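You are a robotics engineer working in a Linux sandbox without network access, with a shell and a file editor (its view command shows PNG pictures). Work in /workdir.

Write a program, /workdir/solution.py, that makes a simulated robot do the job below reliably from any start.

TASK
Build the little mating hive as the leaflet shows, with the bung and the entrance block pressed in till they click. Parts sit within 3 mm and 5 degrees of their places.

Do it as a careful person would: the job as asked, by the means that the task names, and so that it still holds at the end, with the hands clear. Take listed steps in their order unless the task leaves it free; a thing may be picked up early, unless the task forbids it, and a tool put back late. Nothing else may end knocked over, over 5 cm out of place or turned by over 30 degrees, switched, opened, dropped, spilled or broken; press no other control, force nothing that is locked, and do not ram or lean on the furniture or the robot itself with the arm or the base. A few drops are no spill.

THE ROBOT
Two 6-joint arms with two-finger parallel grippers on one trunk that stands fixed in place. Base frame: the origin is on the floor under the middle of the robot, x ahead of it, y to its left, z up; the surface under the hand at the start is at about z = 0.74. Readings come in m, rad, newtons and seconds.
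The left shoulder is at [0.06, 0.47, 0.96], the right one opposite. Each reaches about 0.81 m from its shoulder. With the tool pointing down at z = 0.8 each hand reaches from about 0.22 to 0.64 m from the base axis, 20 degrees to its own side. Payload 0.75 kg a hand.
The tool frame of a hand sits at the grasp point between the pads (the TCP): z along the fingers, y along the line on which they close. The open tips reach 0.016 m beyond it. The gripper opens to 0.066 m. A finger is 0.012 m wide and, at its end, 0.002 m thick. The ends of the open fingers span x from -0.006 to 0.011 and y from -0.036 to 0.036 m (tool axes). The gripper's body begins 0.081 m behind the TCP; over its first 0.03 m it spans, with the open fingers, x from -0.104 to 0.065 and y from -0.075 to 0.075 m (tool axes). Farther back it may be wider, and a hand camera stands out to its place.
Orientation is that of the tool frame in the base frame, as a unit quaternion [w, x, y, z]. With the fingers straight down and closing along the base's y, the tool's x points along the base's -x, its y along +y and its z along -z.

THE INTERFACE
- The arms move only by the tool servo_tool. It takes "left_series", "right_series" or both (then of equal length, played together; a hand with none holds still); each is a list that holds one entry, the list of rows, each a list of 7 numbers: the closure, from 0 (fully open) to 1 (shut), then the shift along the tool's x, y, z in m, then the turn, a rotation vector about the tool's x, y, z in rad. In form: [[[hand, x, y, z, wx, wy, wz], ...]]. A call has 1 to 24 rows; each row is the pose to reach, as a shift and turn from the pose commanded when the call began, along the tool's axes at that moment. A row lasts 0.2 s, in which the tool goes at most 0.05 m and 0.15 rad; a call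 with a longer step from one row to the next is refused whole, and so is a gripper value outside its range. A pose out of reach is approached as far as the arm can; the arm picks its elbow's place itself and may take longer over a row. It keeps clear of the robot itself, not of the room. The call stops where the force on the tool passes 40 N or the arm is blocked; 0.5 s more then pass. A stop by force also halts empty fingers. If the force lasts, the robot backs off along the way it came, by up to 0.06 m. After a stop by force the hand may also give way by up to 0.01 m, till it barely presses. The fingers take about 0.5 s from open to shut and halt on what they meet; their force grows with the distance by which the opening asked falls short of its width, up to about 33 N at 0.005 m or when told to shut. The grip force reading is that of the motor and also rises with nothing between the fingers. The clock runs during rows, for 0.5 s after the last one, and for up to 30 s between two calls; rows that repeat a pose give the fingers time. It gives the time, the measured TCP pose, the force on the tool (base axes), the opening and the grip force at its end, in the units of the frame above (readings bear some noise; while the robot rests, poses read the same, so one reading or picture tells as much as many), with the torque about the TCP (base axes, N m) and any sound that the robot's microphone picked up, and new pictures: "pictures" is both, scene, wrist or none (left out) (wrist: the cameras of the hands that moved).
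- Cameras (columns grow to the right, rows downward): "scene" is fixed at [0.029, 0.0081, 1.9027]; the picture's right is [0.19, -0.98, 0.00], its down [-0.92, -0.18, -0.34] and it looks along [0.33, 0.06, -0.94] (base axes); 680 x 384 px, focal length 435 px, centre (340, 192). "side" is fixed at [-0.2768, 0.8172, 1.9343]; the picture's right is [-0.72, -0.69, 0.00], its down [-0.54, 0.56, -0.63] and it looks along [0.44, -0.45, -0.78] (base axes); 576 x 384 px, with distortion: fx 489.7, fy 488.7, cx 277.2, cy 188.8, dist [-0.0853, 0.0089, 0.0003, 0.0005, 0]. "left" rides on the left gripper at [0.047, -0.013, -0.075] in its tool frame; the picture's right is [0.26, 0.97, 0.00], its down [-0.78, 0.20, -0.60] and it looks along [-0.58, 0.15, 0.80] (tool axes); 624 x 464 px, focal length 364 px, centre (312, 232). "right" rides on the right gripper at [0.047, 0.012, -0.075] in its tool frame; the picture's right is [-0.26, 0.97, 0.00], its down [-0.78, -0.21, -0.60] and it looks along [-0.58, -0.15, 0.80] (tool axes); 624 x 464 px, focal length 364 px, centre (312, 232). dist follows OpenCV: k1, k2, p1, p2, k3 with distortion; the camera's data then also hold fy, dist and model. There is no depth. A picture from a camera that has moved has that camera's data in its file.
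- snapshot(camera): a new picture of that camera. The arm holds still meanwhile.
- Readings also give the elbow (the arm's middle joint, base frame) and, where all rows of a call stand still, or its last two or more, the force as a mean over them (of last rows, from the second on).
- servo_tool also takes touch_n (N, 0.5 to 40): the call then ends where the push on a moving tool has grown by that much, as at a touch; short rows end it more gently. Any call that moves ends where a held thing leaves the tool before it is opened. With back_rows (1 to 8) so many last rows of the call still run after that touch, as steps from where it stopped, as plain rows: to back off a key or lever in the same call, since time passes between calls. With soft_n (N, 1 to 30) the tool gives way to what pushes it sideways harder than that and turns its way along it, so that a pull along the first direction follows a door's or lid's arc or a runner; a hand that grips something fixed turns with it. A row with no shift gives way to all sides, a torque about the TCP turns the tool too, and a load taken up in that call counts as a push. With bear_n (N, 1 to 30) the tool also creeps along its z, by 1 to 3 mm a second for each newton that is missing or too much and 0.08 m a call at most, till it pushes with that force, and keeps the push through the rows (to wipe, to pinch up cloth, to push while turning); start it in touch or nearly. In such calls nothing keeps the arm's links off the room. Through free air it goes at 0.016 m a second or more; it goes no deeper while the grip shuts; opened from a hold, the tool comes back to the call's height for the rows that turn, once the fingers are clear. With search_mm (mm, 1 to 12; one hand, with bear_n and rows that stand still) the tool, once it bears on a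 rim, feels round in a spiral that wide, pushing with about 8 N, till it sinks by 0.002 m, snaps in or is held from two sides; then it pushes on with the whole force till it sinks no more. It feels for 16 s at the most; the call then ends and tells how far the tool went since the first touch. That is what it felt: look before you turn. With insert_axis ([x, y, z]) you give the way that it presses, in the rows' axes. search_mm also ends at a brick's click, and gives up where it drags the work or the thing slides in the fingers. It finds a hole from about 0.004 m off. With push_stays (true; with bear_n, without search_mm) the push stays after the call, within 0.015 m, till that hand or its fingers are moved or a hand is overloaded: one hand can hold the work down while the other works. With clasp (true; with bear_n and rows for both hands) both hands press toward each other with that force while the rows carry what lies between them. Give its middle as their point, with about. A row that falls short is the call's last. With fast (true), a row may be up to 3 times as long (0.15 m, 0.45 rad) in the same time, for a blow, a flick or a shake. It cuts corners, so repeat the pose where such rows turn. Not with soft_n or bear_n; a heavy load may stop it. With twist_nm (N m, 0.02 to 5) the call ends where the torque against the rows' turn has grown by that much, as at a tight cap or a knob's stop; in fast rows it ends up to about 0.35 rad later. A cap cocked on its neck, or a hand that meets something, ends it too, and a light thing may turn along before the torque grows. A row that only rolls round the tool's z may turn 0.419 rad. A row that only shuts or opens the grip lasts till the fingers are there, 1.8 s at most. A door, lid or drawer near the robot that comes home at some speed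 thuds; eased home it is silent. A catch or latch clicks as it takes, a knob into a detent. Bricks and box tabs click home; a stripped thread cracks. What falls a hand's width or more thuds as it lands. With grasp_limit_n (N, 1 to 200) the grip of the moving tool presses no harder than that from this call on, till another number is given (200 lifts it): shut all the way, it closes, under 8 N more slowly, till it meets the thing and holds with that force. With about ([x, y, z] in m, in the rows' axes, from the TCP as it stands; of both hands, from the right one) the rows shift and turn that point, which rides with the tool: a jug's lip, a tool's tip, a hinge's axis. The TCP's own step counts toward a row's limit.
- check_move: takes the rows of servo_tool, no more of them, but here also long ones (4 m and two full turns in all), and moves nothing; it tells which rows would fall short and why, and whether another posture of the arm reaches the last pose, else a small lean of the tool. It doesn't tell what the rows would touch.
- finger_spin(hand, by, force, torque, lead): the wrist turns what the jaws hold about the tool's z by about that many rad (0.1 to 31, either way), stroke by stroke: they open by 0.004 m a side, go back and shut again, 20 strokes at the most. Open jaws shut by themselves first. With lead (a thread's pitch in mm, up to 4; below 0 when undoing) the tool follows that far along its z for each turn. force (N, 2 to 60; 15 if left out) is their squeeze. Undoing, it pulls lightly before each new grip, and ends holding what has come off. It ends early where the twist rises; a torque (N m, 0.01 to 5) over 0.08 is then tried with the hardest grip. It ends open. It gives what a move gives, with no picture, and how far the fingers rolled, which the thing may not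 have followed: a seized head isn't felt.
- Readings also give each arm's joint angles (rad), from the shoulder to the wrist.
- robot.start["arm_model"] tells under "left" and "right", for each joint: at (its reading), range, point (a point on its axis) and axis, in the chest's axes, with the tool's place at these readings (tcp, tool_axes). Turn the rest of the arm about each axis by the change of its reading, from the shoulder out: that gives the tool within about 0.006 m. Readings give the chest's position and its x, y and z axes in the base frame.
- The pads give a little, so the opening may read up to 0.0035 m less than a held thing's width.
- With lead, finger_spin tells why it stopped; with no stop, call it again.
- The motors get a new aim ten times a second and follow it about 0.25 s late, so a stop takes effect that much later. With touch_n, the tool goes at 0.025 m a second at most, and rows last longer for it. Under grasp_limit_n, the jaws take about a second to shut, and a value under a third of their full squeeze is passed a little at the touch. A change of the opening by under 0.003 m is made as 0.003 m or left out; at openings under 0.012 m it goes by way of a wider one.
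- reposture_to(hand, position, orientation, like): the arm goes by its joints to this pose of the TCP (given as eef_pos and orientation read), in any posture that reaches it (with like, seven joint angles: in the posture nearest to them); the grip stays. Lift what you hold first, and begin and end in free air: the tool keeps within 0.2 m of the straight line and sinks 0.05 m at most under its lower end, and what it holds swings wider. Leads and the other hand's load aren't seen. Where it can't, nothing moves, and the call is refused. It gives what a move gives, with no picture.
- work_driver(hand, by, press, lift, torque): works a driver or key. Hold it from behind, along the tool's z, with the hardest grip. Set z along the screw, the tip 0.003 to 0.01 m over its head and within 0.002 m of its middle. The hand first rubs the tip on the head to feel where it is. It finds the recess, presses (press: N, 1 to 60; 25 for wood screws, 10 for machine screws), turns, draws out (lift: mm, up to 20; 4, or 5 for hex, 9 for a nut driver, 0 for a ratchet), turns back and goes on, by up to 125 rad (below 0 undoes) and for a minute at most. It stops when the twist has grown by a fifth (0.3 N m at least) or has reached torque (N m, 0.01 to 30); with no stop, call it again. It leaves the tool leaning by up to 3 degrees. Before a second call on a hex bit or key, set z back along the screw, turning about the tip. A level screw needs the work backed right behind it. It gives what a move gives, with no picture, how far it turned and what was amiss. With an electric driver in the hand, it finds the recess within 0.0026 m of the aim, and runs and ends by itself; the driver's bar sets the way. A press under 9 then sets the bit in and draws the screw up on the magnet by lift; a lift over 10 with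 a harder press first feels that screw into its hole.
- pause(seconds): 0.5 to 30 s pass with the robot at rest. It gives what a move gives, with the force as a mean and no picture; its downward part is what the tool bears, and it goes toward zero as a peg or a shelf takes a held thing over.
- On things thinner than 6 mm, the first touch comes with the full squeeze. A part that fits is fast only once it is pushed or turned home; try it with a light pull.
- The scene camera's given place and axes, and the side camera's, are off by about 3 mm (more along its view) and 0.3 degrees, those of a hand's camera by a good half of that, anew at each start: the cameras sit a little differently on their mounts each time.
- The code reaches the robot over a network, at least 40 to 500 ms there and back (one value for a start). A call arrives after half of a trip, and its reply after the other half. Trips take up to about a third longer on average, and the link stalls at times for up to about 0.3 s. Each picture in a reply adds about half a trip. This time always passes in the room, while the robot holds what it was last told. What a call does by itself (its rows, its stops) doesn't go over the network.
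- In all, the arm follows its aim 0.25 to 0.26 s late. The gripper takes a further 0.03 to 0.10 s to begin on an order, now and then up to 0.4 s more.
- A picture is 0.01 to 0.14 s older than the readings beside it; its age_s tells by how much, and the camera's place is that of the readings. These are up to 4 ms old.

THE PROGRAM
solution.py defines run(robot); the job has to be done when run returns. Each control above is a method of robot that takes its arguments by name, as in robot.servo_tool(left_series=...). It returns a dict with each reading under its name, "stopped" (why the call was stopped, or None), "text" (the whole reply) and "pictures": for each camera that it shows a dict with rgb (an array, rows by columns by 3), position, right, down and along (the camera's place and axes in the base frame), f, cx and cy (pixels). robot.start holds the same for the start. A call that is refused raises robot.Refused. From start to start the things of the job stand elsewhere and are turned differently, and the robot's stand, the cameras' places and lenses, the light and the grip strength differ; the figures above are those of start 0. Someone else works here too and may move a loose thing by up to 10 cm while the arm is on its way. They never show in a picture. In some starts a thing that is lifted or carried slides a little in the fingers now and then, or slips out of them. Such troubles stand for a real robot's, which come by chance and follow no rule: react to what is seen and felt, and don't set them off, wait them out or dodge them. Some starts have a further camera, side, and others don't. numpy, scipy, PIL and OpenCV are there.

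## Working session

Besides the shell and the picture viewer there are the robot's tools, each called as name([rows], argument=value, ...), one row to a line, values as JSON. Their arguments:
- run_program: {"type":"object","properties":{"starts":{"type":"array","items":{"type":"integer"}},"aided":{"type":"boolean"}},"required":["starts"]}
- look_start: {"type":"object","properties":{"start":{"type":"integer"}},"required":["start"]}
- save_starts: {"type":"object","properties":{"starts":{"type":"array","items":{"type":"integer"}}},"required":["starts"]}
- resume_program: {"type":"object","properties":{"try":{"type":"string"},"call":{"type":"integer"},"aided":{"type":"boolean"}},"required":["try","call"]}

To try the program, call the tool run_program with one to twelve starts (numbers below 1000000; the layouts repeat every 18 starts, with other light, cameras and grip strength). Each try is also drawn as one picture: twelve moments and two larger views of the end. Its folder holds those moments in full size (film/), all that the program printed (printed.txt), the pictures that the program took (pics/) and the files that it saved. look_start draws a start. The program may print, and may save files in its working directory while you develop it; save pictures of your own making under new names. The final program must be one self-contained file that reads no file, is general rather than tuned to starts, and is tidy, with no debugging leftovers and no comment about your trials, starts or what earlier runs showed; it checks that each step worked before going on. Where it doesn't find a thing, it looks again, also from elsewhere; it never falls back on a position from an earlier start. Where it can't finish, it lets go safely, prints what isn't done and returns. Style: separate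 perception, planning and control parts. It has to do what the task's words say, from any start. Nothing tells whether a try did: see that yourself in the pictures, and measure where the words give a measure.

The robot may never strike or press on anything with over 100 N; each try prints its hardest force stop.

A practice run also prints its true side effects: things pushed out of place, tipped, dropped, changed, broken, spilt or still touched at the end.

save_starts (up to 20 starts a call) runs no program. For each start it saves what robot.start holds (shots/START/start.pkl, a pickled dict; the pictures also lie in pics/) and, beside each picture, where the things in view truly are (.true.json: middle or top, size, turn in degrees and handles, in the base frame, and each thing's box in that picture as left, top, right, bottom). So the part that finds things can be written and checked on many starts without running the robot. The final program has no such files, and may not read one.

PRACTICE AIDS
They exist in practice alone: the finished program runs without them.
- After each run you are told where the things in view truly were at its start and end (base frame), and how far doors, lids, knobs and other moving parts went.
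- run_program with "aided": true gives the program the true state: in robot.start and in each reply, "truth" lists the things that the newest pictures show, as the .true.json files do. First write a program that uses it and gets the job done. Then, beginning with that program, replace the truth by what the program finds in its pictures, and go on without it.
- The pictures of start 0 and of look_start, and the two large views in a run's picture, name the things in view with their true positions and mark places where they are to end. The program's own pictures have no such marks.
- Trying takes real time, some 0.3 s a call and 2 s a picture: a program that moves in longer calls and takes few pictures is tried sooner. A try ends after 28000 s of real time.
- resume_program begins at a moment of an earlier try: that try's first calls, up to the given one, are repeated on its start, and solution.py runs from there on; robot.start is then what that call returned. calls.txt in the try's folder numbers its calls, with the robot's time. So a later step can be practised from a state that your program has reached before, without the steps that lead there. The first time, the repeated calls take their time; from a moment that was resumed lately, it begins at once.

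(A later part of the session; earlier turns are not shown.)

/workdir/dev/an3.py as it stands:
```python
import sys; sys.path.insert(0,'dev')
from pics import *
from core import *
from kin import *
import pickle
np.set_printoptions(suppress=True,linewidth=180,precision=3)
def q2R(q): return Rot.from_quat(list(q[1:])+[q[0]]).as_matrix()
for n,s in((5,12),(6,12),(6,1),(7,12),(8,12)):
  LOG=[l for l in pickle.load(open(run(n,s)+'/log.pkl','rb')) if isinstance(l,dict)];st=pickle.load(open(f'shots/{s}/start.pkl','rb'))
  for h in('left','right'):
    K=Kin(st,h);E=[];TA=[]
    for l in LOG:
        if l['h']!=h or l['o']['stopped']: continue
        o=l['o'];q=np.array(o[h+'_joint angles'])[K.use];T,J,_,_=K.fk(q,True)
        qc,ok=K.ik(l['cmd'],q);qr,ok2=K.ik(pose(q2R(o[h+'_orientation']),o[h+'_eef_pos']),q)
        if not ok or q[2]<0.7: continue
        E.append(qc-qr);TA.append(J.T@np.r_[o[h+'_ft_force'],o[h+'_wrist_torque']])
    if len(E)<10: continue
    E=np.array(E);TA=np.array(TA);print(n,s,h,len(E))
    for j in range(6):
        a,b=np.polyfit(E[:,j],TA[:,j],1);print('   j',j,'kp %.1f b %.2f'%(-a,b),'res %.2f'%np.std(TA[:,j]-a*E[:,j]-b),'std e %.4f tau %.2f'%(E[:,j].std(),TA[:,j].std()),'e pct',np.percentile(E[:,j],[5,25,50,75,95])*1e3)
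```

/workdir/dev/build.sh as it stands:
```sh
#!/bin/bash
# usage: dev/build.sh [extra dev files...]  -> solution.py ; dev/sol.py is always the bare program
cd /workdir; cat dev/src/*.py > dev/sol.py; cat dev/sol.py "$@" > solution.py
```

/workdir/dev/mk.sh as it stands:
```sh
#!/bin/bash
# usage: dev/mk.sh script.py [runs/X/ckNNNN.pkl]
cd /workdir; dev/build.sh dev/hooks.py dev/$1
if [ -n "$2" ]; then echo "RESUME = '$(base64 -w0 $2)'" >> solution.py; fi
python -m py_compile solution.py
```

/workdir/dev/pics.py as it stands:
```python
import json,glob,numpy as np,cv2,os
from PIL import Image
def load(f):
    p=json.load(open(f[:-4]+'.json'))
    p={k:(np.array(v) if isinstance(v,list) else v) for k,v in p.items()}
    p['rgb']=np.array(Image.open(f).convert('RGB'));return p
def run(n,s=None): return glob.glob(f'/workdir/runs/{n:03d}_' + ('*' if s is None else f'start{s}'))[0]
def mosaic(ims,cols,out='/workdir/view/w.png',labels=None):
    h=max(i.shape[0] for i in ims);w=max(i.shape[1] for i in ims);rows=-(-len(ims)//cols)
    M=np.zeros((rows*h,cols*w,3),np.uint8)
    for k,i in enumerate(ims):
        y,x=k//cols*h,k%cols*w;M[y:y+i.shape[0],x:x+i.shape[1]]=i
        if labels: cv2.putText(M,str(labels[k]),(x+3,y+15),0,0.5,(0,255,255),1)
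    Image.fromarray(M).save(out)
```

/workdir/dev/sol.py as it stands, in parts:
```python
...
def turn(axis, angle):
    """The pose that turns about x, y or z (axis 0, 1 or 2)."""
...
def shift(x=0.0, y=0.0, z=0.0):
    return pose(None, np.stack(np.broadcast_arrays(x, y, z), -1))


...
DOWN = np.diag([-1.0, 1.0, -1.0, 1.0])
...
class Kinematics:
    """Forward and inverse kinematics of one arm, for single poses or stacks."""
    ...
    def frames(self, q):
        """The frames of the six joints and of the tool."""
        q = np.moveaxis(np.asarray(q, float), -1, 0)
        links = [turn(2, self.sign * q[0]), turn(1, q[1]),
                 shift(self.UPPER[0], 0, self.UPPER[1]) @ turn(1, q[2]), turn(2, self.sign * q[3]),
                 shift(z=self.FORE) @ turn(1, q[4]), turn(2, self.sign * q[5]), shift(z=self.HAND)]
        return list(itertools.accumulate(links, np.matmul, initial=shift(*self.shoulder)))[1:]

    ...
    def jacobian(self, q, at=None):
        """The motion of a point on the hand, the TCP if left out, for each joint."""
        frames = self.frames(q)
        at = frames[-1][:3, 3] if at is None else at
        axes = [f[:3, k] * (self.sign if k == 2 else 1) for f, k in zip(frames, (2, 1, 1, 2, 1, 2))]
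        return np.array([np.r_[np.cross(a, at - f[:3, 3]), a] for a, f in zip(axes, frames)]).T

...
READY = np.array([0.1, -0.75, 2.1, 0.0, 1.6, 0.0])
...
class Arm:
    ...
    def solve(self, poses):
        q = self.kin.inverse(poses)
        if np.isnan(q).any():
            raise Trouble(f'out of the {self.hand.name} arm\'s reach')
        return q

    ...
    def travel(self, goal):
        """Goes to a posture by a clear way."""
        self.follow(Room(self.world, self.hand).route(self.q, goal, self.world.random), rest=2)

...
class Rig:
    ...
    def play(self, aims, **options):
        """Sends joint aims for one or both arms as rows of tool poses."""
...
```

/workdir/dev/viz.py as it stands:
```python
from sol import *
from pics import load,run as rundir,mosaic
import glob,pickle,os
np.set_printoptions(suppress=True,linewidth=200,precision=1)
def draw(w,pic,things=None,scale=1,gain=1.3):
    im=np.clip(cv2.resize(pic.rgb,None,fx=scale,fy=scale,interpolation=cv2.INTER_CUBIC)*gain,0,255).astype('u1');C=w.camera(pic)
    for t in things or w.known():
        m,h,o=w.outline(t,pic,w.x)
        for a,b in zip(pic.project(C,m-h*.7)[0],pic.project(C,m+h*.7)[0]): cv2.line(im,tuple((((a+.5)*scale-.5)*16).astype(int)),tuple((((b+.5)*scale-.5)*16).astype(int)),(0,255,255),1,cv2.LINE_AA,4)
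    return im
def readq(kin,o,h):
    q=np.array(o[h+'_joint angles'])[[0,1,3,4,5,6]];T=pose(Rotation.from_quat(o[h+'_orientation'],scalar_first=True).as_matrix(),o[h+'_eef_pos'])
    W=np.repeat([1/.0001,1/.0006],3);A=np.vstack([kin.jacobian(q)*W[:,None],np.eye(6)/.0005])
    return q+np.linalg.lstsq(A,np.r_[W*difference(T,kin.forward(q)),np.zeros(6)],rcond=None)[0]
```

```bash
cd /workdir/dev; cat > an6.py <<'E'
from viz import *
import sys
np.set_printoptions(precision=1)
r=rundir(int(sys.argv[1]),sys.argv[2]); rec=pickle.load(open(r+'/rec.pkl','rb'))
KP=np.array([200,145,250,80,100,20.])
for c in rec:
    h='left'
    if h+'_aim' in c and h in c['moved']:
        k=Kinematics(h); q=c[h+'_q']; W=k.frames(q)[4][:3,3]
        tau=-k.jacobian(q,W).T@np.r_[c[h+'_ft_force'],c[h+'_wrist_torque']]
        dq=c[h+'_aim']-q-tau/KP
        raw=np.delete(c[h+'_joint angles'],2)
        print('%3d'%c['n'],(dq*1e3).round().astype(int),'\t',k.jacobian(q)@dq*1e3,'\t',((q-raw)*1e3),(c[h+'_aim']*1e3).round().astype(int))
E
python an6.py 11 12; cd ..; python dev/an3.py 2>&1 | head -50
```

```text
  2 [ 15   0  10  -8 -20  16] 	 [ 2.   0.8 -3.  12.1  0.4  1.2] 	 [-0.1  0.3  0.9  1.   0.4  0.6] [-902 -620 2209   -4 1496   -4]
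  7 [  7   3  -2  11 -21  -8] 	 [  2.3  -4.7   0.5 -11.3 -16.3   2. ] 	 [-0.1  0.8  0.4 -0.2 -0.2  0.1] [ 456  253 1753  665 1007  -20]
  9 [ -2   3   1  -3 -13  -2] 	 [ 2.1  0.4 -1.7 -1.  -9.3 -0.9] 	 [-0.9  0.4 -0.1 -0.3 -0.1  0.8] [ 495  142 2123  176 1040 -801]
 11 [  4  11  -4  -6 -18   3] 	 [ 2.1 -3.  -3.  -4.9 -9.9 -5.6] 	 [-0.9 -0.6  0.2  0.3  0.   0.4] [  758   298  2152   -46   696 -2393]
 13 [ -2   6   1  -6 -22   3] 	 [  2.9  -1.1  -2.3  -7.7 -12.6  -0.3] 	 [ 0.2 -0.9 -0.   0.1 -0.   0.4] [  747   345  2156   -36   643 -2400]
 14 [  4   7  -6 -12 -11  17] 	 [  2.9  -2.4  -1.2  -2.3 -12.7   4.2] 	 [ 0.6 -0.7  0.4  0.4  0.5 -0.1] [  747   307  2136   -50   641 -2391]
 15 [  5  11  -7  -9 -11  12] 	 [ 2.  -2.9 -2.3 -1.4 -8.7 -0.5] 	 [1.  0.6 1.6 0.7 0.4 0.1] [  753   308  2156   -52   656 -2391]
 16 [ -1  10 -10   0  -4  -2] 	 [ 2.5 -1.9 -1.9 -2.5 -2.1 -0.9] 	 [ 0.1  0.3 -0.7  0.8 -0.3 -0. ] [  753   430  2160   -43   556 -2399]
 17 [-7  8 -6  0 -8 -6] 	 [ 3.4 -0.  -1.7 -3.7 -3.8  0. ] 	 [ 0.7  0.8  0.2  0.3 -0.2  0. ] [  746   430  2141   -42   572 -2406]
 18 [-3  6 -7 -6 -6 11] 	 [ 3.4 -1.  -0.8 -2.9 -7.4  9.2] 	 [ 0.4 -0.8 -0.5  0.6  0.4  0.3] [  744   394  2158   -41   563 -2408]
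 19 [  1  -7 -13 -14  -3  16] 	 [  6.4  -4.4   4.4  -9.9 -21.4   3.4] 	 [-0.3  1.1  0.8  0.1 -0.2 -0.1] [  744   394  2158   -41   563 -2408]
 20 [ 3  5 -1 -7 -7  9] 	 [ 0.7 -0.7 -1.4  0.9 -5.1  0.7] 	 [ 0.4 -0.1 -0.5  0.2 -0.1  0. ] [  740   324  2145   -40   637 -2411]
 21 [ 4  4 -5 -9 -7 14] 	 [ 2.  -2.1 -0.4 -2.1 -9.8  3.3] 	 [-0.5  0.4  0.3  0.   0.3 -0. ] [  739   307  2142   -41   656 -2410]
 25 [  3 -14  12  -8 -23   4] 	 [  3.   -0.7   4.2   4.2 -25.3  -3. ] 	 [ 0.1 -0.7 -0.4  0.1 -0.1  0.7] [ 134  874 1109  -30 1150 1654]
 27 [  1 -11   3  -9 -17   4] 	 [  4.7   0.3   5.5   4.2 -26.4  -1.9] 	 [-1.1 -0.3 -0.1 -0.3  0.3  0.6] [ 142  899 1149  -45 1078 1639]
 28 [ -3 -16  -7  -7  -9  -2] 	 [  7.8   1.9  10.8   1.5 -32.8  -2.1] 	 [-1.  -0.   0.4 -0.3  0.6  0.6] [ 135  921 1133  -36 1061 1652]
 29 [  4 -20 -10 -10  -7   4] 	 [  8.7  -1.6  13.6   3.4 -37.6  -4.4] 	 [ 0.7  0.1 -0.1  0.  -0.3 -0.1] [ 141  894 1149  -39 1055 1655]
 30 [  0  -6 -11 -12  -1   2] 	 [  5.5   1.2   6.5   7.8 -19.8  -3.7] 	 [-1.1 -0.6 -0.3 -0.1 -0.1  0.8] [ 141  894 1149  -39 1055 1655]
 31 [  3  -8  -3 -13  -9   9] 	 [  4.3   0.    5.3   9.2 -22.4   0.3] 	 [ 0.2 -0.5 -0.2 -0.6 -0.   0.3] [ 138  784 1147  -37 1141 1655]
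 33 [  0  -1 -17   2   2  -5] 	 [  2.5  -3.3   5.5 -16.3 -12.2  -4.2] 	 [ 0.3  0.5  0.7  0.2 -0.2  0.7] [ 862  720 1270  884 1199 1607]
 37 [-1 -6 -2  1 -7  3] 	 [  0.5  -2.4   3.8 -15.5  -1.4   1.1] 	 [ 0.5 -0.3  0.1  0.5  0.2  0.2] [ 1358   674  1212  -319  1151 -1962]
 39 [-4 -6 -2  3 -4  3] 	 [  1.9  -1.4   4.1 -13.8   0.6   6.2] 	 [ 0.7 -0.   0.1  0.6 -0.   0.4] [ 1347   695  1214  -322  1130 -1942]
 40 [-3 -5 -2  0 -7  2] 	 [  1.8  -2.1   3.7 -14.2  -2.5   2.6] 	 [-0.1 -0.2  0.5  0.   1.   0.6] [ 1331   748  1220  -327  1073 -1950]
 41 [ -2 -15 -11   2  -3   5] 	 [  2.1  -5.2  11.5 -30.   -4.6   6.4] 	 [ 0.7 -0.4 -0.7 -0.1  0.1  0.5] [ 1331   748  1220  -327  1073 -1950]
 42 [-2 -2 -8 -1 -7  5] 	 [  2.   -3.6   3.8 -18.   -4.2   4.2] 	 [-0.2  0.4 -0.1 -0.3 -0.5  0.2] [ 1331   677  1187  -313  1134 -1969]
 43 [  0   2 -11   1   0   0] 	 [ 0.4 -2.9  2.  -8.5 -1.3 -0.1] 	 [-0.5  0.6 -0.4  0.4 -1.   0.1] [ 1330   671  1182  -309  1149 -1975]
 45 [-2  3 -4  1  3  1] 	 [ 0.7 -0.  -0.5  1.5  1.4  4.5] 	 [ 0.  -0.2  0.3  0.7  0.7  0.1] [ 1358   559  1408  -352  1128 -1714]
5 12 left 58
   j 0 kp -31.1 b -0.26 res 1.08 std e 0.0041 tau 1.09 e pct [-8.296 -1.588  0.553  2.895  7.199]
   j 1 kp 23.6 b 0.18 res 1.22 std e 0.0207 tau 1.31 e pct [-39.377 -30.461 -12.862   7.751  18.944]
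   j 2 kp 223.3 b -0.45 res 2.86 std e 0.0098 tau 3.60 e pct [-16.164 -10.017  -0.046   5.599  13.018]
   j 3 kp 6.8 b -0.04 res 0.44 std e 0.0105 tau 0.44 e pct [-28.563 -18.737 -11.647  -6.914  -0.013]
   j 4 kp 52.5 b -0.34 res 2.56 std e 0.0065 tau 2.58 e pct [-9.624 -4.068 -0.849  3.523 11.604]
   j 5 kp 0.4 b 0.02 res 0.05 std e 0.0114 tau 0.05 e pct [-9.52   0.881  6.19  12.301 20.695]
5 12 right 24
   j 0 kp 30.9 b 0.08 res 1.20 std e 0.0053 tau 1.21 e pct [-4.266 -1.814  0.79   2.266  7.045]
   j 1 kp 17.9 b 0.37 res 1.05 std e 0.0167 tau 1.10 e pct [-32.339 -24.616 -14.23    8.727  12.964]
   j 2 kp 272.4 b 0.04 res 2.86 std e 0.0096 tau 3.87 e pct [-14.052  -4.591   0.379   5.476  14.137]
   j 3 kp -5.3 b 0.06 res 0.47 std e 0.0064 tau 0.47 e pct [-10.689  -5.105  -2.395   2.994   9.727]
   j 4 kp 103.7 b -0.07 res 2.48 std e 0.0078 tau 2.61 e pct [-5.673 -2.066  1.55   8.274 15.93 ]
   j 5 kp 2.3 b 0.00 res 0.04 std e 0.0071 tau 0.05 e pct [-7.945 -4.596 -0.109  5.39  11.253]
6 12 left 139
   j 0 kp 2.5 b -0.00 res 0.25 std e 0.0014 tau 0.25 e pct [-2.443 -1.01  -0.489  0.241  2.273]
   j 1 kp 53.8 b -0.22 res 0.87 std e 0.0070 tau 0.95 e pct [-14.842  -5.602  -4.448  -2.925   5.227]
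   j 2 kp 212.5 b 1.93 res 1.82 std e 0.0037 tau 1.98 e pct [-0.48   5.813  7.548  9.366 12.495]
   j 3 kp 21.4 b -0.09 res 0.12 std e 0.0022 tau 0.13 e pct [-5.927 -4.805 -3.725 -2.897  0.821]
   j 4 kp 81.7 b -1.08 res 1.01 std e 0.0032 tau 1.05 e pct [-20.476 -18.333 -16.375 -13.889 -11.117]
   j 5 kp 4.0 b -0.00 res 0.03 std e 0.0025 tau 0.03 e pct [-3.61  -1.646 -0.232  0.822  4.598]
6 1 left 139
   j 0 kp 52.2 b -0.07 res 0.26 std e 0.0017 tau 0.27 e pct [-3.694 -1.856 -0.884 -0.309  2.625]
   j 1 kp 55.7 b -0.25 res 0.89 std e 0.0099 tau 1.04 e pct [-26.384  -5.082  -3.225  -0.549   4.982]
   j 2 kp 432.7 b 5.29 res 1.89 std e 0.0030 tau 2.29 e pct [ 5.402 11.519 12.678 13.446 14.963]
   j 3 kp 10.7 b -0.01 res 0.14 std e 0.0019 tau 0.14 e pct [0.927 2.223 3.083 4.09  6.835]
   j 4 kp 234.4 b -4.05 res 1.13 std e 0.0030 tau 1.34 e pct [-21.757 -18.588 -17.745 -15.614 -12.455]
   j 5 kp 4.7 b -0.01 res 0.03 std e 0.0026 tau 0.03 e pct [-4.515 -1.288 -0.293  0.666  2.809]
7 12 left 75
   j 0 kp 44.2 b 0.11 res 0.33 std e 0.0016 tau 0.34 e pct [-2.288 -0.631  0.68   1.33   2.953]
   j 1 kp 100.0 b -1.43 res 1.34 std e 0.0158 tau 2.07 e pct [-28.404 -23.996 -13.358   7.274  13.984]
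   j 2 kp 220.6 b -0.63 res 1.41 std e 0.0077 tau 2.21 e pct [-12.795   5.281   7.468   9.354  14.493]
   j 3 kp -15.5 b 0.06 res 0.11 std e 0.0016 tau 0.11 e pct [-6.032 -4.856 -4.008 -2.285 -1.329]
   j 4 kp -61.6 b -0.23 res 0.98 std e 0.0044 tau 1.01 e pct [-19.187 -16.271 -13.481 -11.674  -5.148]
   j 5 kp 0.6 b -0.01 res 0.02 std e 0.0026 tau 0.02 e pct [-3.795 -1.438  1.819  3.024  4.839]
```

```bash
cd /workdir/dev; cat ex2.py | head -70; cat ex3.py | head -60; cat exlib.py | head -60
```

```text
import io,contextlib
def run(robot):
    A={h:Arm(robot,h) for h in('left','right')}
    for a in A.values(): a.cmd[:3,:3]=np.diag([-1.,1,-1])
    L,R=A['left'],A['right'];D=np.diag([-1.,1,-1])
    t=[t for t in robot.start['truth'] if t['name']=='hive floor'][0]
    yaw=np.radians(t['yaw']);H=pose(Rz(yaw),np.array(t['centre'])+Rz(yaw)@[0,.015,-.07])
    R.go(pose(D,[0.33,-0.25,1.05]))
    G=pose(D,[-.107,-.06,.115])@pose(Rz(np.pi/2),[0,0,0])
    if np.abs(aik('left',H@G)[5])>1.6: G=G@pose(Rz(np.pi),[0,0,0])
    up=pose(np.eye(3),[0,0,.08])
    L.go(up@H@G,pictures='wrist');L.go(H@G,pictures='wrist');L.go(H@G,grip=1,hold=3,pictures='both')
    H1=pose(Rz(yaw-0.9),[0.43,0.14,0.74])
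    L.go(H1@G,step=0.01,pictures='both');L.go(H1@G,grip=0,hold=2);L.go(up@H1@G,pictures='both')
    # finger pictures
    T=pose(D,[0.34,0.0,1.0]);L.go(T)
    for g in(0,.2,.4,.6,.75,.85,1): L.go(T,grip=g,hold=2,pictures='wrist')
    L.grip=0.6
    for a in(0,.8,1.57,2.3,-.8,-1.57):
        L.go(T@pose(Rz(a),[0,0,0]))
        if a==0: view(R,T[:3,3]+[0,0,.05],[-0.2,-1,0.1],0.25)
        else: robot.snapshot(camera='right')
    save()
def run(robot):
    w=World();rig=Rig(robot,w)
    w.keep_out.append(np.array([(0.2,1),(-1,1),(0,0.9)]))
    for a in rig.arms.values():
        a.travel(PARKED);print(a.hand.name,((a.q-PARKED)*1e3).round(1))
    r=robot.snapshot(camera='scene');print(list(r))
import pickle
def q2R(q): return Rot.from_quat(list(q[1:])+[q[0]]).as_matrix()
class Arm:
    def __init__(s,robot,hand):
        s.r=robot;s.h=hand;s.k=Kin(robot.start,hand);s.upd(robot.start);s.cmd=s.T.copy();s.grip=0
        p=robot.start['pictures'].get(hand) or robot.snapshot(camera=hand)['pictures'][hand]
        s.X=np.linalg.inv(s.T)@pose(np.array([p['right'],p['down'],p['along']]).T,p['position'])
    def upd(s,o):
        s.o=o;s.q=np.array(o[s.h+'_joint angles'])[s.k.use];s.T=pose(q2R(o[s.h+'_orientation']),o[s.h+'_eef_pos'])
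        s.F=np.array(o[s.h+'_ft_force']);s.w=o[s.h+'_width']
    def go(s,T,grip=None,pictures='none',step=0.04,hold=0,**kw):
        if grip is not None: s.grip=grip
        while True:
            D=np.linalg.inv(s.cmd)@T;w=Rot.from_matrix(D[:3,:3]).as_rotvec()
            n=int(max(1,np.ceil(np.linalg.norm(D[:3,3])/step),np.ceil(np.linalg.norm(w)/0.14)))
            m=min(n,24-hold)
            rows=[[float(s.grip),*map(float,D[:3,3]*i/n),*map(float,w*i/n)] for i in range(1,m+1)]
            rows+=[rows[-1]]*hold
            o=s.r.servo_tool(**{s.h+'_series':[rows]},pictures=pictures if m==n else 'none',**kw)
            s.cmd=s.cmd@pose(rv(w*m/n),D[:3,3]*m/n);s.upd(o)
            E=np.linalg.inv(s.cmd)@s.T
            print(s.h,'t',o['time'],'pos',s.T[:3,3].round(4),'err',((s.T[:3,3]-s.cmd[:3,3])*1e3).round(1),np.degrees(Rot.from_matrix(s.T[:3,:3]@s.cmd[:3,:3].T).as_rotvec()).round(2),'F',s.F,'w',s.w,'q',s.q,o['stopped'] or '')
            LOG.append(dict(h=s.h,cmd=s.cmd.copy(),o={k:v for k,v in o.items()}))
            if o['stopped']: print(o['text']); s.cmd=s.T.copy()
            if m==n or o['stopped']: return o
LOG=[]
def save(): pickle.dump(LOG,open('log.pkl','wb'))
def camlook(X,eye,at,down):
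    z=np.array(at,float)-eye;z/=np.linalg.norm(z);x=np.cross(down,z);x/=np.linalg.norm(x)
    return pose(np.array([x,np.cross(z,x),z]).T,eye)@np.linalg.inv(X)
def view(a,at,dirn,d,pictures='wrist',minz=0.9,dry=False):
    """camera at at+dirn*d looking at at; roll chosen for reach, nearest to present joints"""
    dirn=np.array(dirn,float)/np.linalg.norm(dirn);at=np.array(at,float);best=None
    for dd in d*np.array([1,1.15,1.3,1.5,1.8]):
        T0=camlook(np.eye(4),at+dirn*dd,at,np.array([0.3,0.01,1.]))
        for roll in np.arange(0,2*np.pi,0.1):
            T=T0@pose(Rz(roll),[0,0,0])@np.linalg.inv(a.X)
            q=aik(a.h,T)
            if q is None or q[2]<0.45 or abs(q[5])>2.9 or abs(q[3])>1.6 or q[4]<0.2: continue
            if min((T@np.array([x,y,z,1]))[2] for x,y,z in [(0,.036,.016),(0,-.036,.016),(-.104,.075,-.081),(-.104,-.075,-.081),(.065,.075,-.081),(.065,-.075,-.081)])<minz: continue
            c=np.abs(q-a.q).sum()
            if best is None or c<best[0]: best=(c,T,q,dd)
        if best: break
    print('view',a.h,at.round(3),None if best is None else (best[2].round(2),round(best[3],3)))
    if best and not dry: a.jgo(best[1],best[2]);a.go(best[1],pictures=pictures)
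def jgo(s,T,q):
    n=int(np.ceil(np.abs(q-s.q).max()/0.08))+1;q0=s.q.copy()
    path=[s.k.fk(q0+(q-q0)*i/n) for i in range(1,n+1)]
    while path:
        part,path=path[:20],path[20:];rows=[]
        for P in part:
            D=np.linalg.inv(s.cmd)@P;rows.append([float(s.grip),*map(float,D[:3,3]),*map(float,Rot.from_matrix(D[:3,:3]).as_rotvec())])
        o=s.r.servo_tool(**{s.h+'_series':[rows]},fast=True);s.cmd=part[-1];s.upd(o)
        if o['stopped']: print(o['text']);s.cmd=s.T.copy();return
Arm.jgo=jgo
```

```bash
cd /workdir/dev; cat > s2.py <<'E'
def script(job, tag):
    a=job.left; job.world.keep_out=[np.array([(0.2, 1), (-1, 1), (0, 0.9)])]
    job.right.travel(READY)
    T=shift(0.40,0.17,0.97)@turn(2,-0.6)@DOWN
    a.travel(a.solve(T))
    for j,s in enumerate([.002,.008,.004,.004,.004,.005]):
        for d in [1]*4+[-1]*8+[1]*8+[-1]*4:
            job.rig.play({a:[a.aim+np.eye(6)[j]*s*d]})
    for k in range(3): job.rig.play({a:[a.aim]*5})
E
./mk.sh s2.py
```

```text
(no output)
```

run_program(starts=[12,1])

```text
start 12: the program ran to its end; ended at 165 s after 149 calls; force stops 0; side effects: none; picture: runs/012_start12/film.png
truly, at the start (base frame, m): hive floor middle [0.487, 0.097, 0.81], turned -76.0 degrees; blue back wall middle [0.491, 0.47, 0.798], turned -89.0 degrees; white end wall middle [0.382, 0.536, 0.798], turned -89.0 degrees; white end wall middle [0.384, 0.4, 0.798], turned -89.0 degrees; yellow front wall middle [0.443, 0.469, 0.798], turned -89.0 degrees; green feeder middle [0.25, -0.048, 0.788], turned -12.0 degrees; white queen excluder middle [0.255, -0.327, 0.801], turned -91.0 degrees; small comb frame middle [0.259, -0.139, 0.805], turned -91.0 degrees; small comb frame middle [0.258,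 -0.186, 0.805], turned -91.0 degrees; small comb frame middle [0.257, -0.233, 0.805], turned -91.0 degrees; small comb frame middle [0.256, -0.28, 0.805], turned -91.0 degrees; crown board middle [0.265, 0.419, 0.751], turned -80.0 degrees; red hive roof middle [0.471, -0.211, 0.763], turned -86.0 degrees; red entrance block middle [0.319, 0.246, 0.748], turned -88.0 degrees; feed hole bung middle [0.313, 0.1, 0.751], turned -97.0 degrees; comb holder middle [0.257, -0.233, 0.788], turned -91.0 degrees
truly, at the end (base frame, m): hive floor middle [0.487, 0.097, 0.81], turned -76.0 degrees; blue back wall middle [0.491, 0.47, 0.798], turned -89.0 degrees; white end wall middle [0.382, 0.536, 0.798], turned -89.0 degrees; white end wall middle [0.384, 0.4, 0.798], turned -89.0 degrees; yellow front wall middle [0.443, 0.469, 0.798], turned -89.0 degrees; green feeder middle [0.25, -0.048, 0.788], turned -12.0 degrees; white queen excluder middle [0.255, -0.327, 0.801], turned -91.0 degrees; small comb frame middle [0.259, -0.139, 0.805], turned -91.0 degrees; small comb frame middle [0.258, -0.186, 0.805], turned -91.0 degrees; small comb frame middle [0.257, -0.233, 0.805], turned -91.0 degrees; small comb frame middle [0.256, -0.28, 0.805], turned -91.0 degrees; crown board middle [0.265, 0.419, 0.751], turned -80.0 degrees; red hive roof middle [0.471, -0.211, 0.763], turned -86.0 degrees; red entrance block middle [0.319, 0.246, 0.748], turned -88.0 degrees; feed hole bung middle [0.313, 0.1, 0.751], turned -97.0 degrees; mating hive leaflet middle [0.737, 0.135, 0.873], turned -92.0 degrees

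start 1: the program ran to its end; ended at 140 s after 149 calls; force stops 0; side effects: none; picture: runs/012_start1/film.png
truly, at the start (base frame, m): hive floor middle [0.479, 0.13, 0.81], turned -115.0 degrees; blue back wall middle [0.591, 0.481, 0.798], turned -84.0 degrees; white end wall middle [0.476, 0.537, 0.798], turned -84.0 degrees; white end wall middle [0.491, 0.402, 0.798], turned -84.0 degrees; yellow front wall middle [0.543, 0.476, 0.798], turned -84.0 degrees; green feeder middle [0.29, 0.137, 0.788], turned -26.0 degrees; white queen excluder middle [0.252, -0.309, 0.801], turned -96.0 degrees; small comb frame middle [0.272, -0.122, 0.805], turned -96.0 degrees; small comb frame middle [0.267, -0.169, 0.805], turned -96.0 degrees; small comb frame middle [0.262, -0.216, 0.805], turned -96.0 degrees; small comb frame middle [0.257, -0.263, 0.805], turned -96.0 degrees; crown board middle [0.306, 0.462, 0.751], turned -74.0 degrees; red hive roof middle [0.494, -0.193, 0.763], turned 177.0 degrees; red entrance block middle [0.219, 0.242, 0.748], turned -69.0 degrees; feed hole bung middle [0.296, 0.255, 0.751], turned 28.0 degrees; comb holder middle [0.262, -0.216, 0.788], turned -96.0 degrees
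truly, at the end (base frame, m): hive floor middle [0.479, 0.13, 0.81], turned -115.0 degrees; blue back wall middle [0.591, 0.481, 0.798], turned -84.0 degrees; white end wall middle [0.476, 0.537, 0.798], turned -84.0 degrees; white end wall middle [0.491, 0.402, 0.798], turned -84.0 degrees; yellow front wall middle [0.543, 0.476, 0.798], turned -84.0 degrees; green feeder middle [0.29, 0.137, 0.788], turned -26.0 degrees; white queen excluder middle [0.252, -0.309, 0.801], turned -96.0 degrees; small comb frame middle [0.272, -0.122, 0.805], turned -96.0 degrees; small comb frame middle [0.267, -0.169, 0.805], turned -96.0 degrees; small comb frame middle [0.262, -0.216, 0.805], turned -96.0 degrees; small comb frame middle [0.257, -0.263, 0.805], turned -96.0 degrees; crown board middle [0.306, 0.462, 0.751], turned -74.0 degrees; red hive roof middle [0.494, -0.193, 0.763], turned 177.0 degrees; red entrance block middle [0.219, 0.242, 0.748], turned -69.0 degrees; feed hole bung middle [0.296, 0.255, 0.751], turned 28.0 degrees; mating hive leaflet middle [0.752, 0.06, 0.873], turned -93.0 degrees
```

```bash
cd /workdir/dev; cat > an7.py <<'E'
from viz import *
import sys
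import matplotlib; matplotlib.use('Agg'); import matplotlib.pyplot as plt
E
python -c "import matplotlib" 2>&1; cat > an7.py <<'E'
from viz import *
import sys
r=rundir(int(sys.argv[1]),sys.argv[2]); rec=pickle.load(open(r+'/rec.pkl','rb'))[-148:]
h='left';k=Kinematics(h);q0=rec[0][h+'_q'];a0=rec[0][h+'_aim'];print(q0.round(2).tolist(),(a0-q0)*1e3)
for c in rec[::int(sys.argv[3])]:
    q=c[h+'_q']; W=k.frames(q)[4][:3,3]
    tau=-k.jacobian(q,W).T@np.r_[c[h+'_ft_force'],c[h+'_wrist_torque']]
    print('%3d'%c['n'],'|'.join('%3.0f %3.0f %5.2f '%x for x in zip((c[h+'_aim']-a0)*1e3,(q-q0)*1e3,tau)))
E
python an7.py 12 12 1
```

```text
Traceback (most recent call last):
  File "<string>", line 1, in <module>
    import matplotlib
ModuleNotFoundError: No module named 'matplotlib'
[0.72, 0.35, 1.41, -0.0, 1.41, 0.12] [  4.1  21.4  -1.2  -1.5 -13.8   3.5]
  2   0   0 -0.45 |  0   0  1.95 |  0   0  1.51 |  0   0 -0.02 |  0   0 -0.33 |  0   0 -0.02 
  3   2  -0  0.25 |  0   2  2.49 |  0   1  1.99 |  0  -0  0.03 |  0  -3 -0.33 |  0  -0 -0.01 
  4   4   2  0.14 |  0   8  2.13 |  0   1 -0.54 |  0   1 -0.04 |  0  -1  0.28 |  0  -2 -0.04 
  5   6   5  0.29 |  0  11  1.97 |  0   1 -1.15 |  0   0 -0.01 |  0  -1  0.21 |  0  -2 -0.00 
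  6   8   7  0.35 |  0  13  1.64 |  0  -1 -1.73 |  0   0 -0.03 |  0   1  0.34 |  0  -2  0.05 
  7   6   7  0.04 |  0  13  2.32 |  0  -1 -1.35 |  0   0 -0.07 |  0   1  0.33 |  0  -2  0.01 
  8   4   7 -0.25 |  0  14  1.30 |  0  -2 -1.36 |  0   1 -0.00 |  0   1  0.30 |  0  -2  0.01 
  9   2   7 -0.31 |  0  14  2.11 |  0  -2 -1.55 |  0   1 -0.03 |  0   1  0.33 |  0  -2 -0.02 
 10   0   5 -0.22 |  0  14  2.01 |  0  -3 -0.95 |  0   0 -0.03 |  0   1  0.27 |  0  -3 -0.03 
 11  -2   4 -0.50 |  0  14  0.89 |  0  -2  1.59 |  0   1 -0.02 |  0  -6 -0.28 |  0  -0  0.03 
 12  -4   1 -0.94 |  0  15  2.02 |  0  -1 -0.50 |  0   1  0.09 |  0  -4  0.30 |  0  -1  0.06 
 13  -6  -1 -0.09 |  0  15  1.81 |  0  -2 -0.92 |  0   2  0.09 |  0  -3  0.33 |  0  -1 -0.02 
 14  -8  -3 -0.54 |  0  15  1.77 |  0  -2  1.13 |  0   2  0.08 |  0  -3 -0.11 |  0  -1 -0.01 
 15  -6  -3 -0.04 |  0  16  1.64 |  0  -2 -1.51 |  0   2  0.08 |  0  -3  0.33 |  0  -1  0.02 
 16  -4  -3 -0.17 |  0  16  1.48 |  0  -3 -2.06 |  0   2  0.11 |  0  -1  0.36 |  0  -1  0.04 
 17  -2  -1  0.29 |  0  16  1.62 |  0  -4 -1.03 |  0   2  0.09 |  0  -1  0.26 |  0   1  0.04 
 18   0  -1  0.25 |  0  16  1.53 |  0  -4 -1.10 |  0   2  0.10 |  0  -1  0.25 |  0   1  0.05 
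 19   2   4  0.57 |  0  16  1.99 |  0  -4 -1.09 |  0  -1 -0.08 |  0  -1  0.29 |  0   2 -0.02 
 20   4   8  0.09 |  0  17  2.06 |  0  -5 -0.88 |  0  -1 -0.07 |  0  -1  0.28 |  0   2  0.02 
 21   6   8  0.07 |  0  17  1.67 |  0  -6 -0.12 |  0  -1 -0.07 |  0  -1 -0.05 |  0   2  0.07 
 22   8   9  0.17 |  0  18  1.66 |  0  -6  0.12 |  0  -1 -0.06 |  0  -1  0.14 |  0   4  0.01 
 23   6   9  0.25 |  0  18  1.35 |  0  -6  0.65 |  0  -1 -0.08 |  0  -1  0.02 |  0   4  0.01 
 24   4   9 -0.10 |  0  18  1.47 |  0  -5  0.23 |  0  -1 -0.04 |  0  -1  0.05 |  0   4 -0.02 
 25   2   8 -0.42 |  0  18  0.93 |  0  -5  0.59 |  0  -1 -0.09 |  0  -1 -0.06 |  0   3 -0.04 
 26   0   7  0.23 |  0  17  0.60 |  0  -4  0.13 |  0  -1 -0.08 |  0  -1  0.17 |  0   2 -0.05 
 27   0   4 -0.18 |  8  19  1.88 |  0  -4 -0.01 |  0   1  0.08 |  0  -1 -0.07 |  0  -2 -0.05 
 28   0   4  0.01 | 16  28  1.96 |  0  -4  0.03 |  0   0 -0.03 |  0  -3  0.06 |  0  -2 -0.01 
 29   0   4  0.26 | 24  37  1.87 |  0  -4 -0.50 |  0   0 -0.04 |  0  -3  0.06 |  0  -2  0.01 
 30   0   5  0.37 | 32  50  1.79 |  0  -6 -1.77 |  0   1 -0.01 |  0  -1  0.20 |  0  -2  0.00 
 31   0   5  0.03 | 24  51  0.76 |  0  -6 -1.19 |  0   1 -0.04 |  0  -1  0.25 |  0   4 -0.01 
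 32   0   5  0.03 | 16  50 -0.47 |  0  -6 -0.17 |  0   3  0.10 |  0  -1 -0.04 |  0   3 -0.03 
 33   0   5  0.40 |  8  50 -2.09 |  0  -6  0.70 |  0   3  0.04 |  0  -2 -0.34 |  0   4  0.01 
 34   0   6  0.31 |  0  50 -3.03 |  0  -7 -1.04 |  0   2 -0.03 |  0   4 -0.15 |  0   3  0.00 
 35   0   5  0.05 | -8  49 -4.23 |  0  -7 -0.76 |  0   1 -0.07 |  0   3 -0.12 |  0   3  0.00 
 36   0   5 -0.28 |-16  42 -3.74 |  0  -6 -1.17 |  0   0  0.03 |  0   2  0.32 |  0   3 -0.06 
 37   0   4 -0.03 |-24  30 -3.97 |  0  -7  0.17 |  0   1  0.04 |  0   3 -0.25 |  0   3 -0.02 
 38   0   4  0.32 |-32  21 -4.10 |  0  -6  0.25 |  0   1  0.05 |  0   1 -0.31 |  0   4  0.02 
 39   0   4 -0.03 |-24  21 -2.03 |  0  -6 -0.26 |  0   1  0.04 |  0  -1  0.33 |  0   4  0.01 
 40   0   5  0.12 |-16  20 -2.17 |  0  -2  1.44 |  0   1  0.03 |  0  -6 -0.32 |  0   4  0.04 
 41   0   5 -0.62 | -8  20 -0.15 |  0  -2 -1.07 |  0   3  0.02 |  0  -1  0.33 |  0   3 -0.02 
 42   0   5 -0.27 |  0  20  1.18 |  0  -2 -0.74 |  0   4 -0.04 |  0   1 -0.03 |  0   3 -0.05 
 43   0   5  0.27 |  8  20  2.37 |  0  -4 -0.34 |  0   1 -0.07 |  0   1 -0.01 |  0   2  0.02 
 44   0   4  0.56 | 16  25  2.36 |  0  -4  0.64 |  0   2  0.02 |  0  -3 -0.32 |  0   2 -0.05 
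 45   0   4 -0.43 | 24  34  2.23 |  0  -4  0.14 |  0   3 -0.02 |  0  -1 -0.28 |  0   2 -0.03 
 46   0   4 -0.23 | 32  48  1.64 |  0  -4 -2.10 |  0   2 -0.05 |  0   1  0.08 |  0   3 -0.05 
 47   0   4 -0.58 | 24  49  1.29 |  0  -8 -1.55 |  0   2  0.04 |  0   2  0.24 |  0   3 -0.01 
 48   0   3 -0.56 | 16  49 -0.15 |  0  -9 -0.70 |  0   5  0.10 |  0   4 -0.05 |  0  -0 -0.01 
 49   0   3 -0.15 |  8  49 -2.16 |  0  -8 -0.18 |  0   2  0.07 |  0   3 -0.33 |  0  -0 -0.00 
 50   0   3 -0.51 |  0  49 -2.57 |  0  -9 -1.27 |  0   3  0.07 |  0   5  0.31 |  0  -0 -0.02 
 51   0   3  0.23 |  0  49 -3.22 |  4  -8  1.35 |  0   3  0.05 |  0   4 -0.36 |  0  -0 -0.02 
 52   0   3 -0.11 |  0  48 -2.98 |  8  -6  1.28 |  0   3  0.05 |  0   2 -0.35 |  0  -0 -0.01 
 53   0   3  0.35 |  0  48 -2.94 | 12   0  0.97 |  0   1 -0.06 |  0  -1  0.28 |  0   0 -0.01 
 54   0   3 -0.39 |  0  47 -3.00 | 16  10  1.40 |  0   1 -0.10 |  0  -2 -0.34 |  0   0  0.01 
 55   0   3  0.18 |  0  47 -2.55 | 12  10 -1.56 |  0   1 -0.06 |  0  -1  0.33 |  0   0  0.03 
 56   0   2  0.06 |  0  46 -2.69 |  8  10 -1.08 |  0  -0 -0.07 |  0   0 -0.31 |  0  -0 -0.01 
 57   0   2 -0.34 |  0  45 -2.17 |  4   4 -1.89 |  0   0  0.06 |  0  -1  0.16 |  0  -0  0.01 
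 58   0   2 -0.20 |  0  45 -2.28 |  0  -2 -2.16 |  0   3  0.08 |  0   2  0.34 |  0  -2 -0.03 
 59   0   3  0.39 |  0  45 -2.58 | -4  -8 -2.08 |  0   0 -0.07 |  0   2  0.12 |  0  -2  0.02 
 60   0   3  0.04 |  0  44 -1.97 | -8 -10 -1.99 |  0   0 -0.11 |  0   3  0.27 |  0  -0 -0.02 
 61   0   3  0.06 |  0  44 -2.16 |-12 -13 -2.22 |  0   4  0.08 |  0   2  0.15 |  0  -2  0.05 
 62   0   3  0.32 |  0  44 -2.19 |-16 -20 -2.22 |  0   2 -0.12 |  0   2  0.16 |  0  -2 -0.00 
 63   0   3  0.10 |  0  44 -1.88 |-12 -21 -0.41 |  0   2  0.01 |  0   2  0.17 |  0  -2  0.01 
 64   0   3  0.06 |  0  43 -1.88 | -8 -22  1.11 |  0   3  0.03 |  0   1 -0.35 |  0  -2 -0.00 
 65   0   3  0.02 |  0  43 -1.99 | -4 -17  1.49 |  0   0 -0.08 |  0   0 -0.30 |  0  -2  0.00 
 66   0   4  0.20 |  0  43 -1.98 |  0 -14  1.27 |  0   2  0.09 |  0   1 -0.00 |  0  -2 -0.06 
 67   0   3  0.00 |  0  43 -2.14 |  4  -9  1.32 |  0   3  0.08 |  0  -2 -0.33 |  0  -2 -0.03 
 68   0   2 -0.29 |  0  42 -1.31 |  8  -2  0.76 |  0   5  0.04 |  0  -5  0.32 |  0  -3 -0.02 
 69   0   2  0.65 |  0  41 -1.47 | 12   1  1.16 |  0  -1 -0.06 |  0  -4  0.30 |  0  -2 -0.03 
 70   0   3  0.29 |  0  41 -1.97 | 16   4  1.50 |  0  -1  0.07 |  0  -3  0.00 |  0  -2  0.02 
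 71   0   3 -0.03 |  0  41 -1.65 | 12   5  0.11 |  0   1  0.05 |  0  -2  0.32 |  0  -2  0.02 
 72   0   3  0.12 |  0  41 -1.94 |  8   5 -1.07 |  0   1 -0.04 |  0   1 -0.12 |  0  -2  0.01 
 73   0   3  0.20 |  0  40 -1.85 |  4   3 -2.17 |  0   1  0.02 |  0   1  0.31 |  0  -2 -0.02 
 74   0   3  0.11 |  0  40 -1.91 |  0  -2 -0.74 |  0   3  0.07 |  0   2 -0.31 |  0  -2 -0.01 
 75   0   3 -0.40 |  0  40 -1.98 |  0  -3 -0.27 |  4   4  0.11 |  0   1 -0.30 |  0  -2  0.02 
 76   0   3  0.48 |  0  40 -1.34 |  0  -3 -1.61 |  8   4  0.07 |  0   1 -0.03 |  0  -2  0.03 
 77   0   3  0.44 |  0  39 -1.12 |  0  -4 -1.63 | 12  11  0.11 |  0   2  0.35 |  0   4  0.05 
 78   0   4  0.25 |  0  39 -1.57 |  0  -5 -1.11 | 16  16  0.06 |  0   3  0.18 |  0   3 -0.03 
 79   0   3 -0.45 |  0  39 -1.24 |  0  -6 -1.73 | 12  18  0.06 |  0   2  0.30 |  0   3  0.00 
 80   0   4  0.37 |  0  39 -0.93 |  0  -6 -0.69 |  8   9 -0.09 |  0   3 -0.08 |  0   3  0.03 
 81   0   3  0.46 |  0  38 -1.44 |  0  -6 -0.54 |  4   9 -0.08 |  0   3 -0.13 |  0   3  0.03 
 82   0   3  0.25 |  0  39 -1.16 |  0  -7 -0.73 |  0   9 -0.09 |  0   3  0.00 |  0   3 -0.05 
 83   0   3  0.03 |  0  38 -1.47 |  0  -7  0.15 | -4  -1 -0.05 |  0   3 -0.22 |  0   4  0.04 
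 84   0   4 -0.05 |  0  38 -0.95 |  0  -8 -0.34 | -8  -2 -0.10 |  0   3 -0.09 |  0   3 -0.02 
 85   0   3  0.84 |  0  38 -1.83 |  0  -7 -0.08 |-12 -10 -0.09 |  0   2 -0.21 |  0   4 -0.01 
 86   0   3 -0.11 |  0  38 -1.96 |  0  -7  1.07 |-16 -11 -0.06 |  0   2 -0.35 |  0   4 -0.01 
 87   0   4  0.59 |  0  37 -1.61 |  0  -6  0.64 |-12 -11 -0.03 |  0   2 -0.26 |  0   5  0.05 
 88   0   4 -0.03 |  0  36 -1.64 |  0  -6  0.56 | -8  -5  0.12 |  0   2 -0.25 |  0   4 -0.01 
 89   0   4  0.34 |  0  36 -1.43 |  0  -6  0.63 | -4  -5  0.08 |  0   2 -0.22 |  0   4 -0.01 
 90   0   4 -0.40 |  0  36 -1.90 |  0  -6  0.47 |  0   0  0.07 |  0   2 -0.22 |  0   2 -0.01 
 91   0   4  0.07 |  0  36 -1.61 |  0  -6  0.48 |  4   1  0.09 |  0   2 -0.21 |  0   2  0.04 
 92   0   4 -0.33 |  0  35 -1.58 |  0  -5 -0.17 |  8   8  0.09 |  0   2 -0.15 |  0   1 -0.02 
 93   0   4  0.02 |  0  35 -1.43 |  0  -5  0.24 | 12   8  0.08 |  0   2 -0.17 |  0   1 -0.03 
 94   0   4 -0.26 |  0  35 -1.77 |  0  -6  0.50 | 16  15  0.09 |  0   1 -0.23 |  0   0 -0.02 
 95   0   4 -0.08 |  0  35 -1.34 |  0  -6 -0.38 | 12  15  0.09 |  0   1 -0.31 |  0   0  0.01 
 96   0   3 -0.11 |  0  35 -0.60 |  0  -6 -0.89 |  8  13 -0.12 |  0   2  0.32 |  0   0 -0.01 
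 97   0   3 -0.50 |  0  35 -1.13 |  0  -6  0.25 |  4  13 -0.08 |  0   2 -0.03 |  0   0 -0.02 
 98   0   2 -0.23 |  0  35 -1.68 |  0  -6  0.07 |  0   4 -0.08 |  0   1 -0.20 |  0  -0 -0.03 
 99   0   2 -0.71 |  0  34 -1.41 |  0  -6  0.25 |  0   5 -0.03 |  4   1 -0.02 |  0   0  0.03 
100   0   2 -0.09 |  0  34 -1.01 |  0  -6 -1.38 |  0   4 -0.01 |  8   9  0.32 |  0   0 -0.03 
101   0   2 -0.28 |  0  34 -0.70 |  0  -6  0.19 |  0   2 -0.09 | 12  10 -0.30 |  0  -0 -0.01 
102   0   2  0.19 |  0  34 -0.09 |  0  -6 -2.05 |  0   2 -0.01 | 16  18  0.27 |  0  -0 -0.04 
103   0   2  0.72 |  0  34 -0.97 |  0  -8 -1.34 |  0   1 -0.06 | 12  18 -0.18 |  0  -0  0.01 
104   0   3  0.27 |  0  33 -0.70 |  0  -7 -0.79 |  0   0  0.03 |  8  12 -0.33 |  0  -1 -0.01 
105   0   3  0.22 |  0  33 -0.09 |  0  -8 -1.82 |  0   1  0.05 |  4  11 -0.10 |  0   0  0.03 
106   0   2  0.06 |  0  33 -1.32 |  0  -9 -0.44 |  0   1  0.05 |  0   5 -0.35 |  0  -0  0.05 
107   0   3  0.12 |  0  33 -0.14 |  0 -10 -1.67 |  0   1 -0.01 | -4   5 -0.04 |  0  -0  0.04 
108   0   3 -0.37 |  0  33 -0.74 |  0 -10 -0.13 |  0   1  0.03 | -8  -3 -0.31 |  0   0 -0.00 
109   0   3  0.20 |  0  33 -0.13 |  0  -9 -0.86 |  0   1  0.05 |-12  -5 -0.15 |  0   1  0.01 
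110   0   4  0.22 |  0  33 -0.12 |  0 -10  0.69 |  0   1  0.02 |-16 -17 -0.27 |  0   1 -0.00 
111   0   3 -0.07 |  0  33 -0.42 |  0 -10  1.07 |  0   1 -0.01 |-12 -17  0.31 |  0   0  0.04 
112   0   4  0.10 |  0  33 -1.38 |  0  -9  1.28 |  0   1  0.01 | -8 -17  0.14 |  0   1  0.02 
113   0   4 -0.25 |  0  33 -0.26 |  0  -9 -1.10 |  0  -1 -0.03 | -4  -5  0.30 |  0   1  0.06 
114   0   5  0.03 |  0  33 -0.51 |  0  -9  0.50 |  0  -2 -0.10 |  0  -5  0.16 |  0   2 -0.02 
115   0   5  0.09 |  0  33 -0.76 |  0  -9  0.44 |  0  -1 -0.02 |  4  -1  0.32 |  0   1  0.01 
116   0   2 -0.27 |  0  33 -0.36 |  0  -9 -1.08 |  0   4  0.06 |  8   8  0.30 |  0  -3 -0.03 
117   0   2  0.20 |  0  33 -0.83 |  0  -9  0.25 |  0   4  0.03 | 12  11  0.29 |  0  -3 -0.02 
118   0   2 -0.34 |  0  32 -1.17 |  0  -8  0.22 |  0   4  0.04 | 16  11  0.35 |  0  -3  0.01 
119   0   2  0.11 |  0  32 -0.96 |  0  -8 -0.01 |  0   4  0.01 | 12  11  0.33 |  0  -3  0.01 
120   0   2  0.37 |  0  32 -0.04 |  0  -8 -0.39 |  0   4 -0.01 |  8  11  0.09 |  0  -3 -0.01 
121   0   2  0.28 |  0  32 -0.07 |  0  -9  0.14 |  0   3 -0.11 |  4   8 -0.25 |  0  -2  0.01 
122   0   2  0.44 |  0  32  0.21 |  0  -9 -1.60 |  0   3 -0.10 |  0   8  0.17 |  0  -2  0.03 
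123   0   3  0.21 |  0  32 -0.38 |  0  -9 -0.21 |  0   1 -0.08 |  0   6 -0.32 |  5   7 -0.01 
124   0   3 -0.29 |  0  32 -0.36 |  0  -9 -0.20 |  0   1 -0.10 |  0   6 -0.30 | 10   6  0.05 
125   0   3  0.10 |  0  32 -0.09 |  0 -10 -0.99 |  0   3  0.09 |  0   5  0.13 | 15  12  0.06 
126   0   3  0.37 |  0  32 -1.14 |  0  -9  1.06 |  0   2 -0.07 |  0   1 -0.30 | 20  21  0.01 
127   0   3  0.08 |  0  32 -1.12 |  0  -9  0.79 |  0   1 -0.07 |  0   1 -0.33 | 15  22  0.02 
128   0   3 -0.23 |  0  32 -1.04 |  0  -8  1.48 |  0   4  0.10 |  0  -1 -0.26 | 10  11 -0.00 
129   0   3 -0.12 |  0  32 -0.33 |  0  -8  0.59 |  0   4  0.07 |  0  -1 -0.00 |  5  11 -0.04 
130   0   3 -0.53 |  0  32 -0.39 |  0  -8 -1.50 |  0   4  0.01 |  0   4  0.27 | -0   4 -0.00 
131   0   3  0.22 |  0  32 -0.91 |  0  -8  0.71 |  0   1 -0.11 |  0   2 -0.31 | -5   0 -0.06 
132   0   3 -0.20 |  0  32 -0.50 |  0  -8 -0.36 |  0   3  0.05 |  0   2 -0.03 |-10  -9  0.01 
133   0   3 -0.16 |  0  32 -1.04 |  0  -8  0.40 |  0   4  0.07 |  0   2 -0.11 |-15  -9 -0.02 
134   0   3  0.18 |  0  31 -0.98 |  0  -4  1.01 |  0   1 -0.10 |  0  -6 -0.21 |-20 -14 -0.10 
135   0   3 -0.08 |  0  31  0.37 |  0  -4 -1.54 |  0   1 -0.02 |  0  -1  0.30 |-15 -14 -0.01 
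136   0   3  0.14 |  0  31  0.04 |  0  -7 -2.21 |  0   1 -0.00 |  0   4  0.33 |-10 -14 -0.02 
137   0   3 -0.11 |  0  31 -0.22 |  0  -8 -1.18 |  0   4  0.06 |  0   4 -0.12 | -5  -9  0.04 
138   0   3 -0.06 |  0  31 -0.67 |  0  -8  1.23 |  0   2 -0.11 |  0  -1 -0.33 | -0  -2 -0.06 
139   0   3 -0.13 |  0  31  0.50 |  0  -8 -0.57 |  0   2  0.01 |  0   1  0.32 |  5   4  0.03 
140   0   3  0.30 |  0  31  0.47 |  0  -8 -1.55 |  0   2  0.00 |  0   5  0.33 | 10   3  0.02 
141   0   3 -0.37 |  0  31 -0.19 |  0  -9  0.79 |  0   0 -0.10 |  0   1 -0.34 | 15  10  0.05 
142   0   3 -0.33 |  0  31 -0.42 |  0  -9  0.13 |  0   3  0.08 |  0   1 -0.27 | 20  14  0.05 
143   0   3 -0.14 |  0  31  0.15 |  0  -8  0.31 |  0   3  0.11 |  0   1 -0.30 | 15  14  0.02 
144   0   3  0.08 |  0  31  0.08 |  0  -9 -0.17 |  0   3  0.01 |  0   1  0.32 | 10  14 -0.02 
145   0   3 -0.12 |  0  31  0.82 |  0  -9 -1.53 |  0   3 -0.01 |  0   3  0.33 |  5   6 -0.05 
146   0   3 -0.07 |  0  30 -0.15 |  0  -9 -1.06 |  0   3 -0.02 |  0   3  0.25 | -0   6 -0.02 
147   0   3 -0.09 |  0  31  0.47 |  0 -10 -0.60 |  0   3 -0.02 |  0   4  0.22 | -0   6 -0.01 
148   0   3 -0.03 |  0  31  0.32 |  0 -11 -0.51 |  0   3 -0.05 |  0   4  0.19 | -0   6 -0.01 
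149   0   3 -0.21 |  0  31  0.70 |  0 -11 -0.40 |  0   3 -0.05 |  0   4  0.16 | -0   6  0.03 
```

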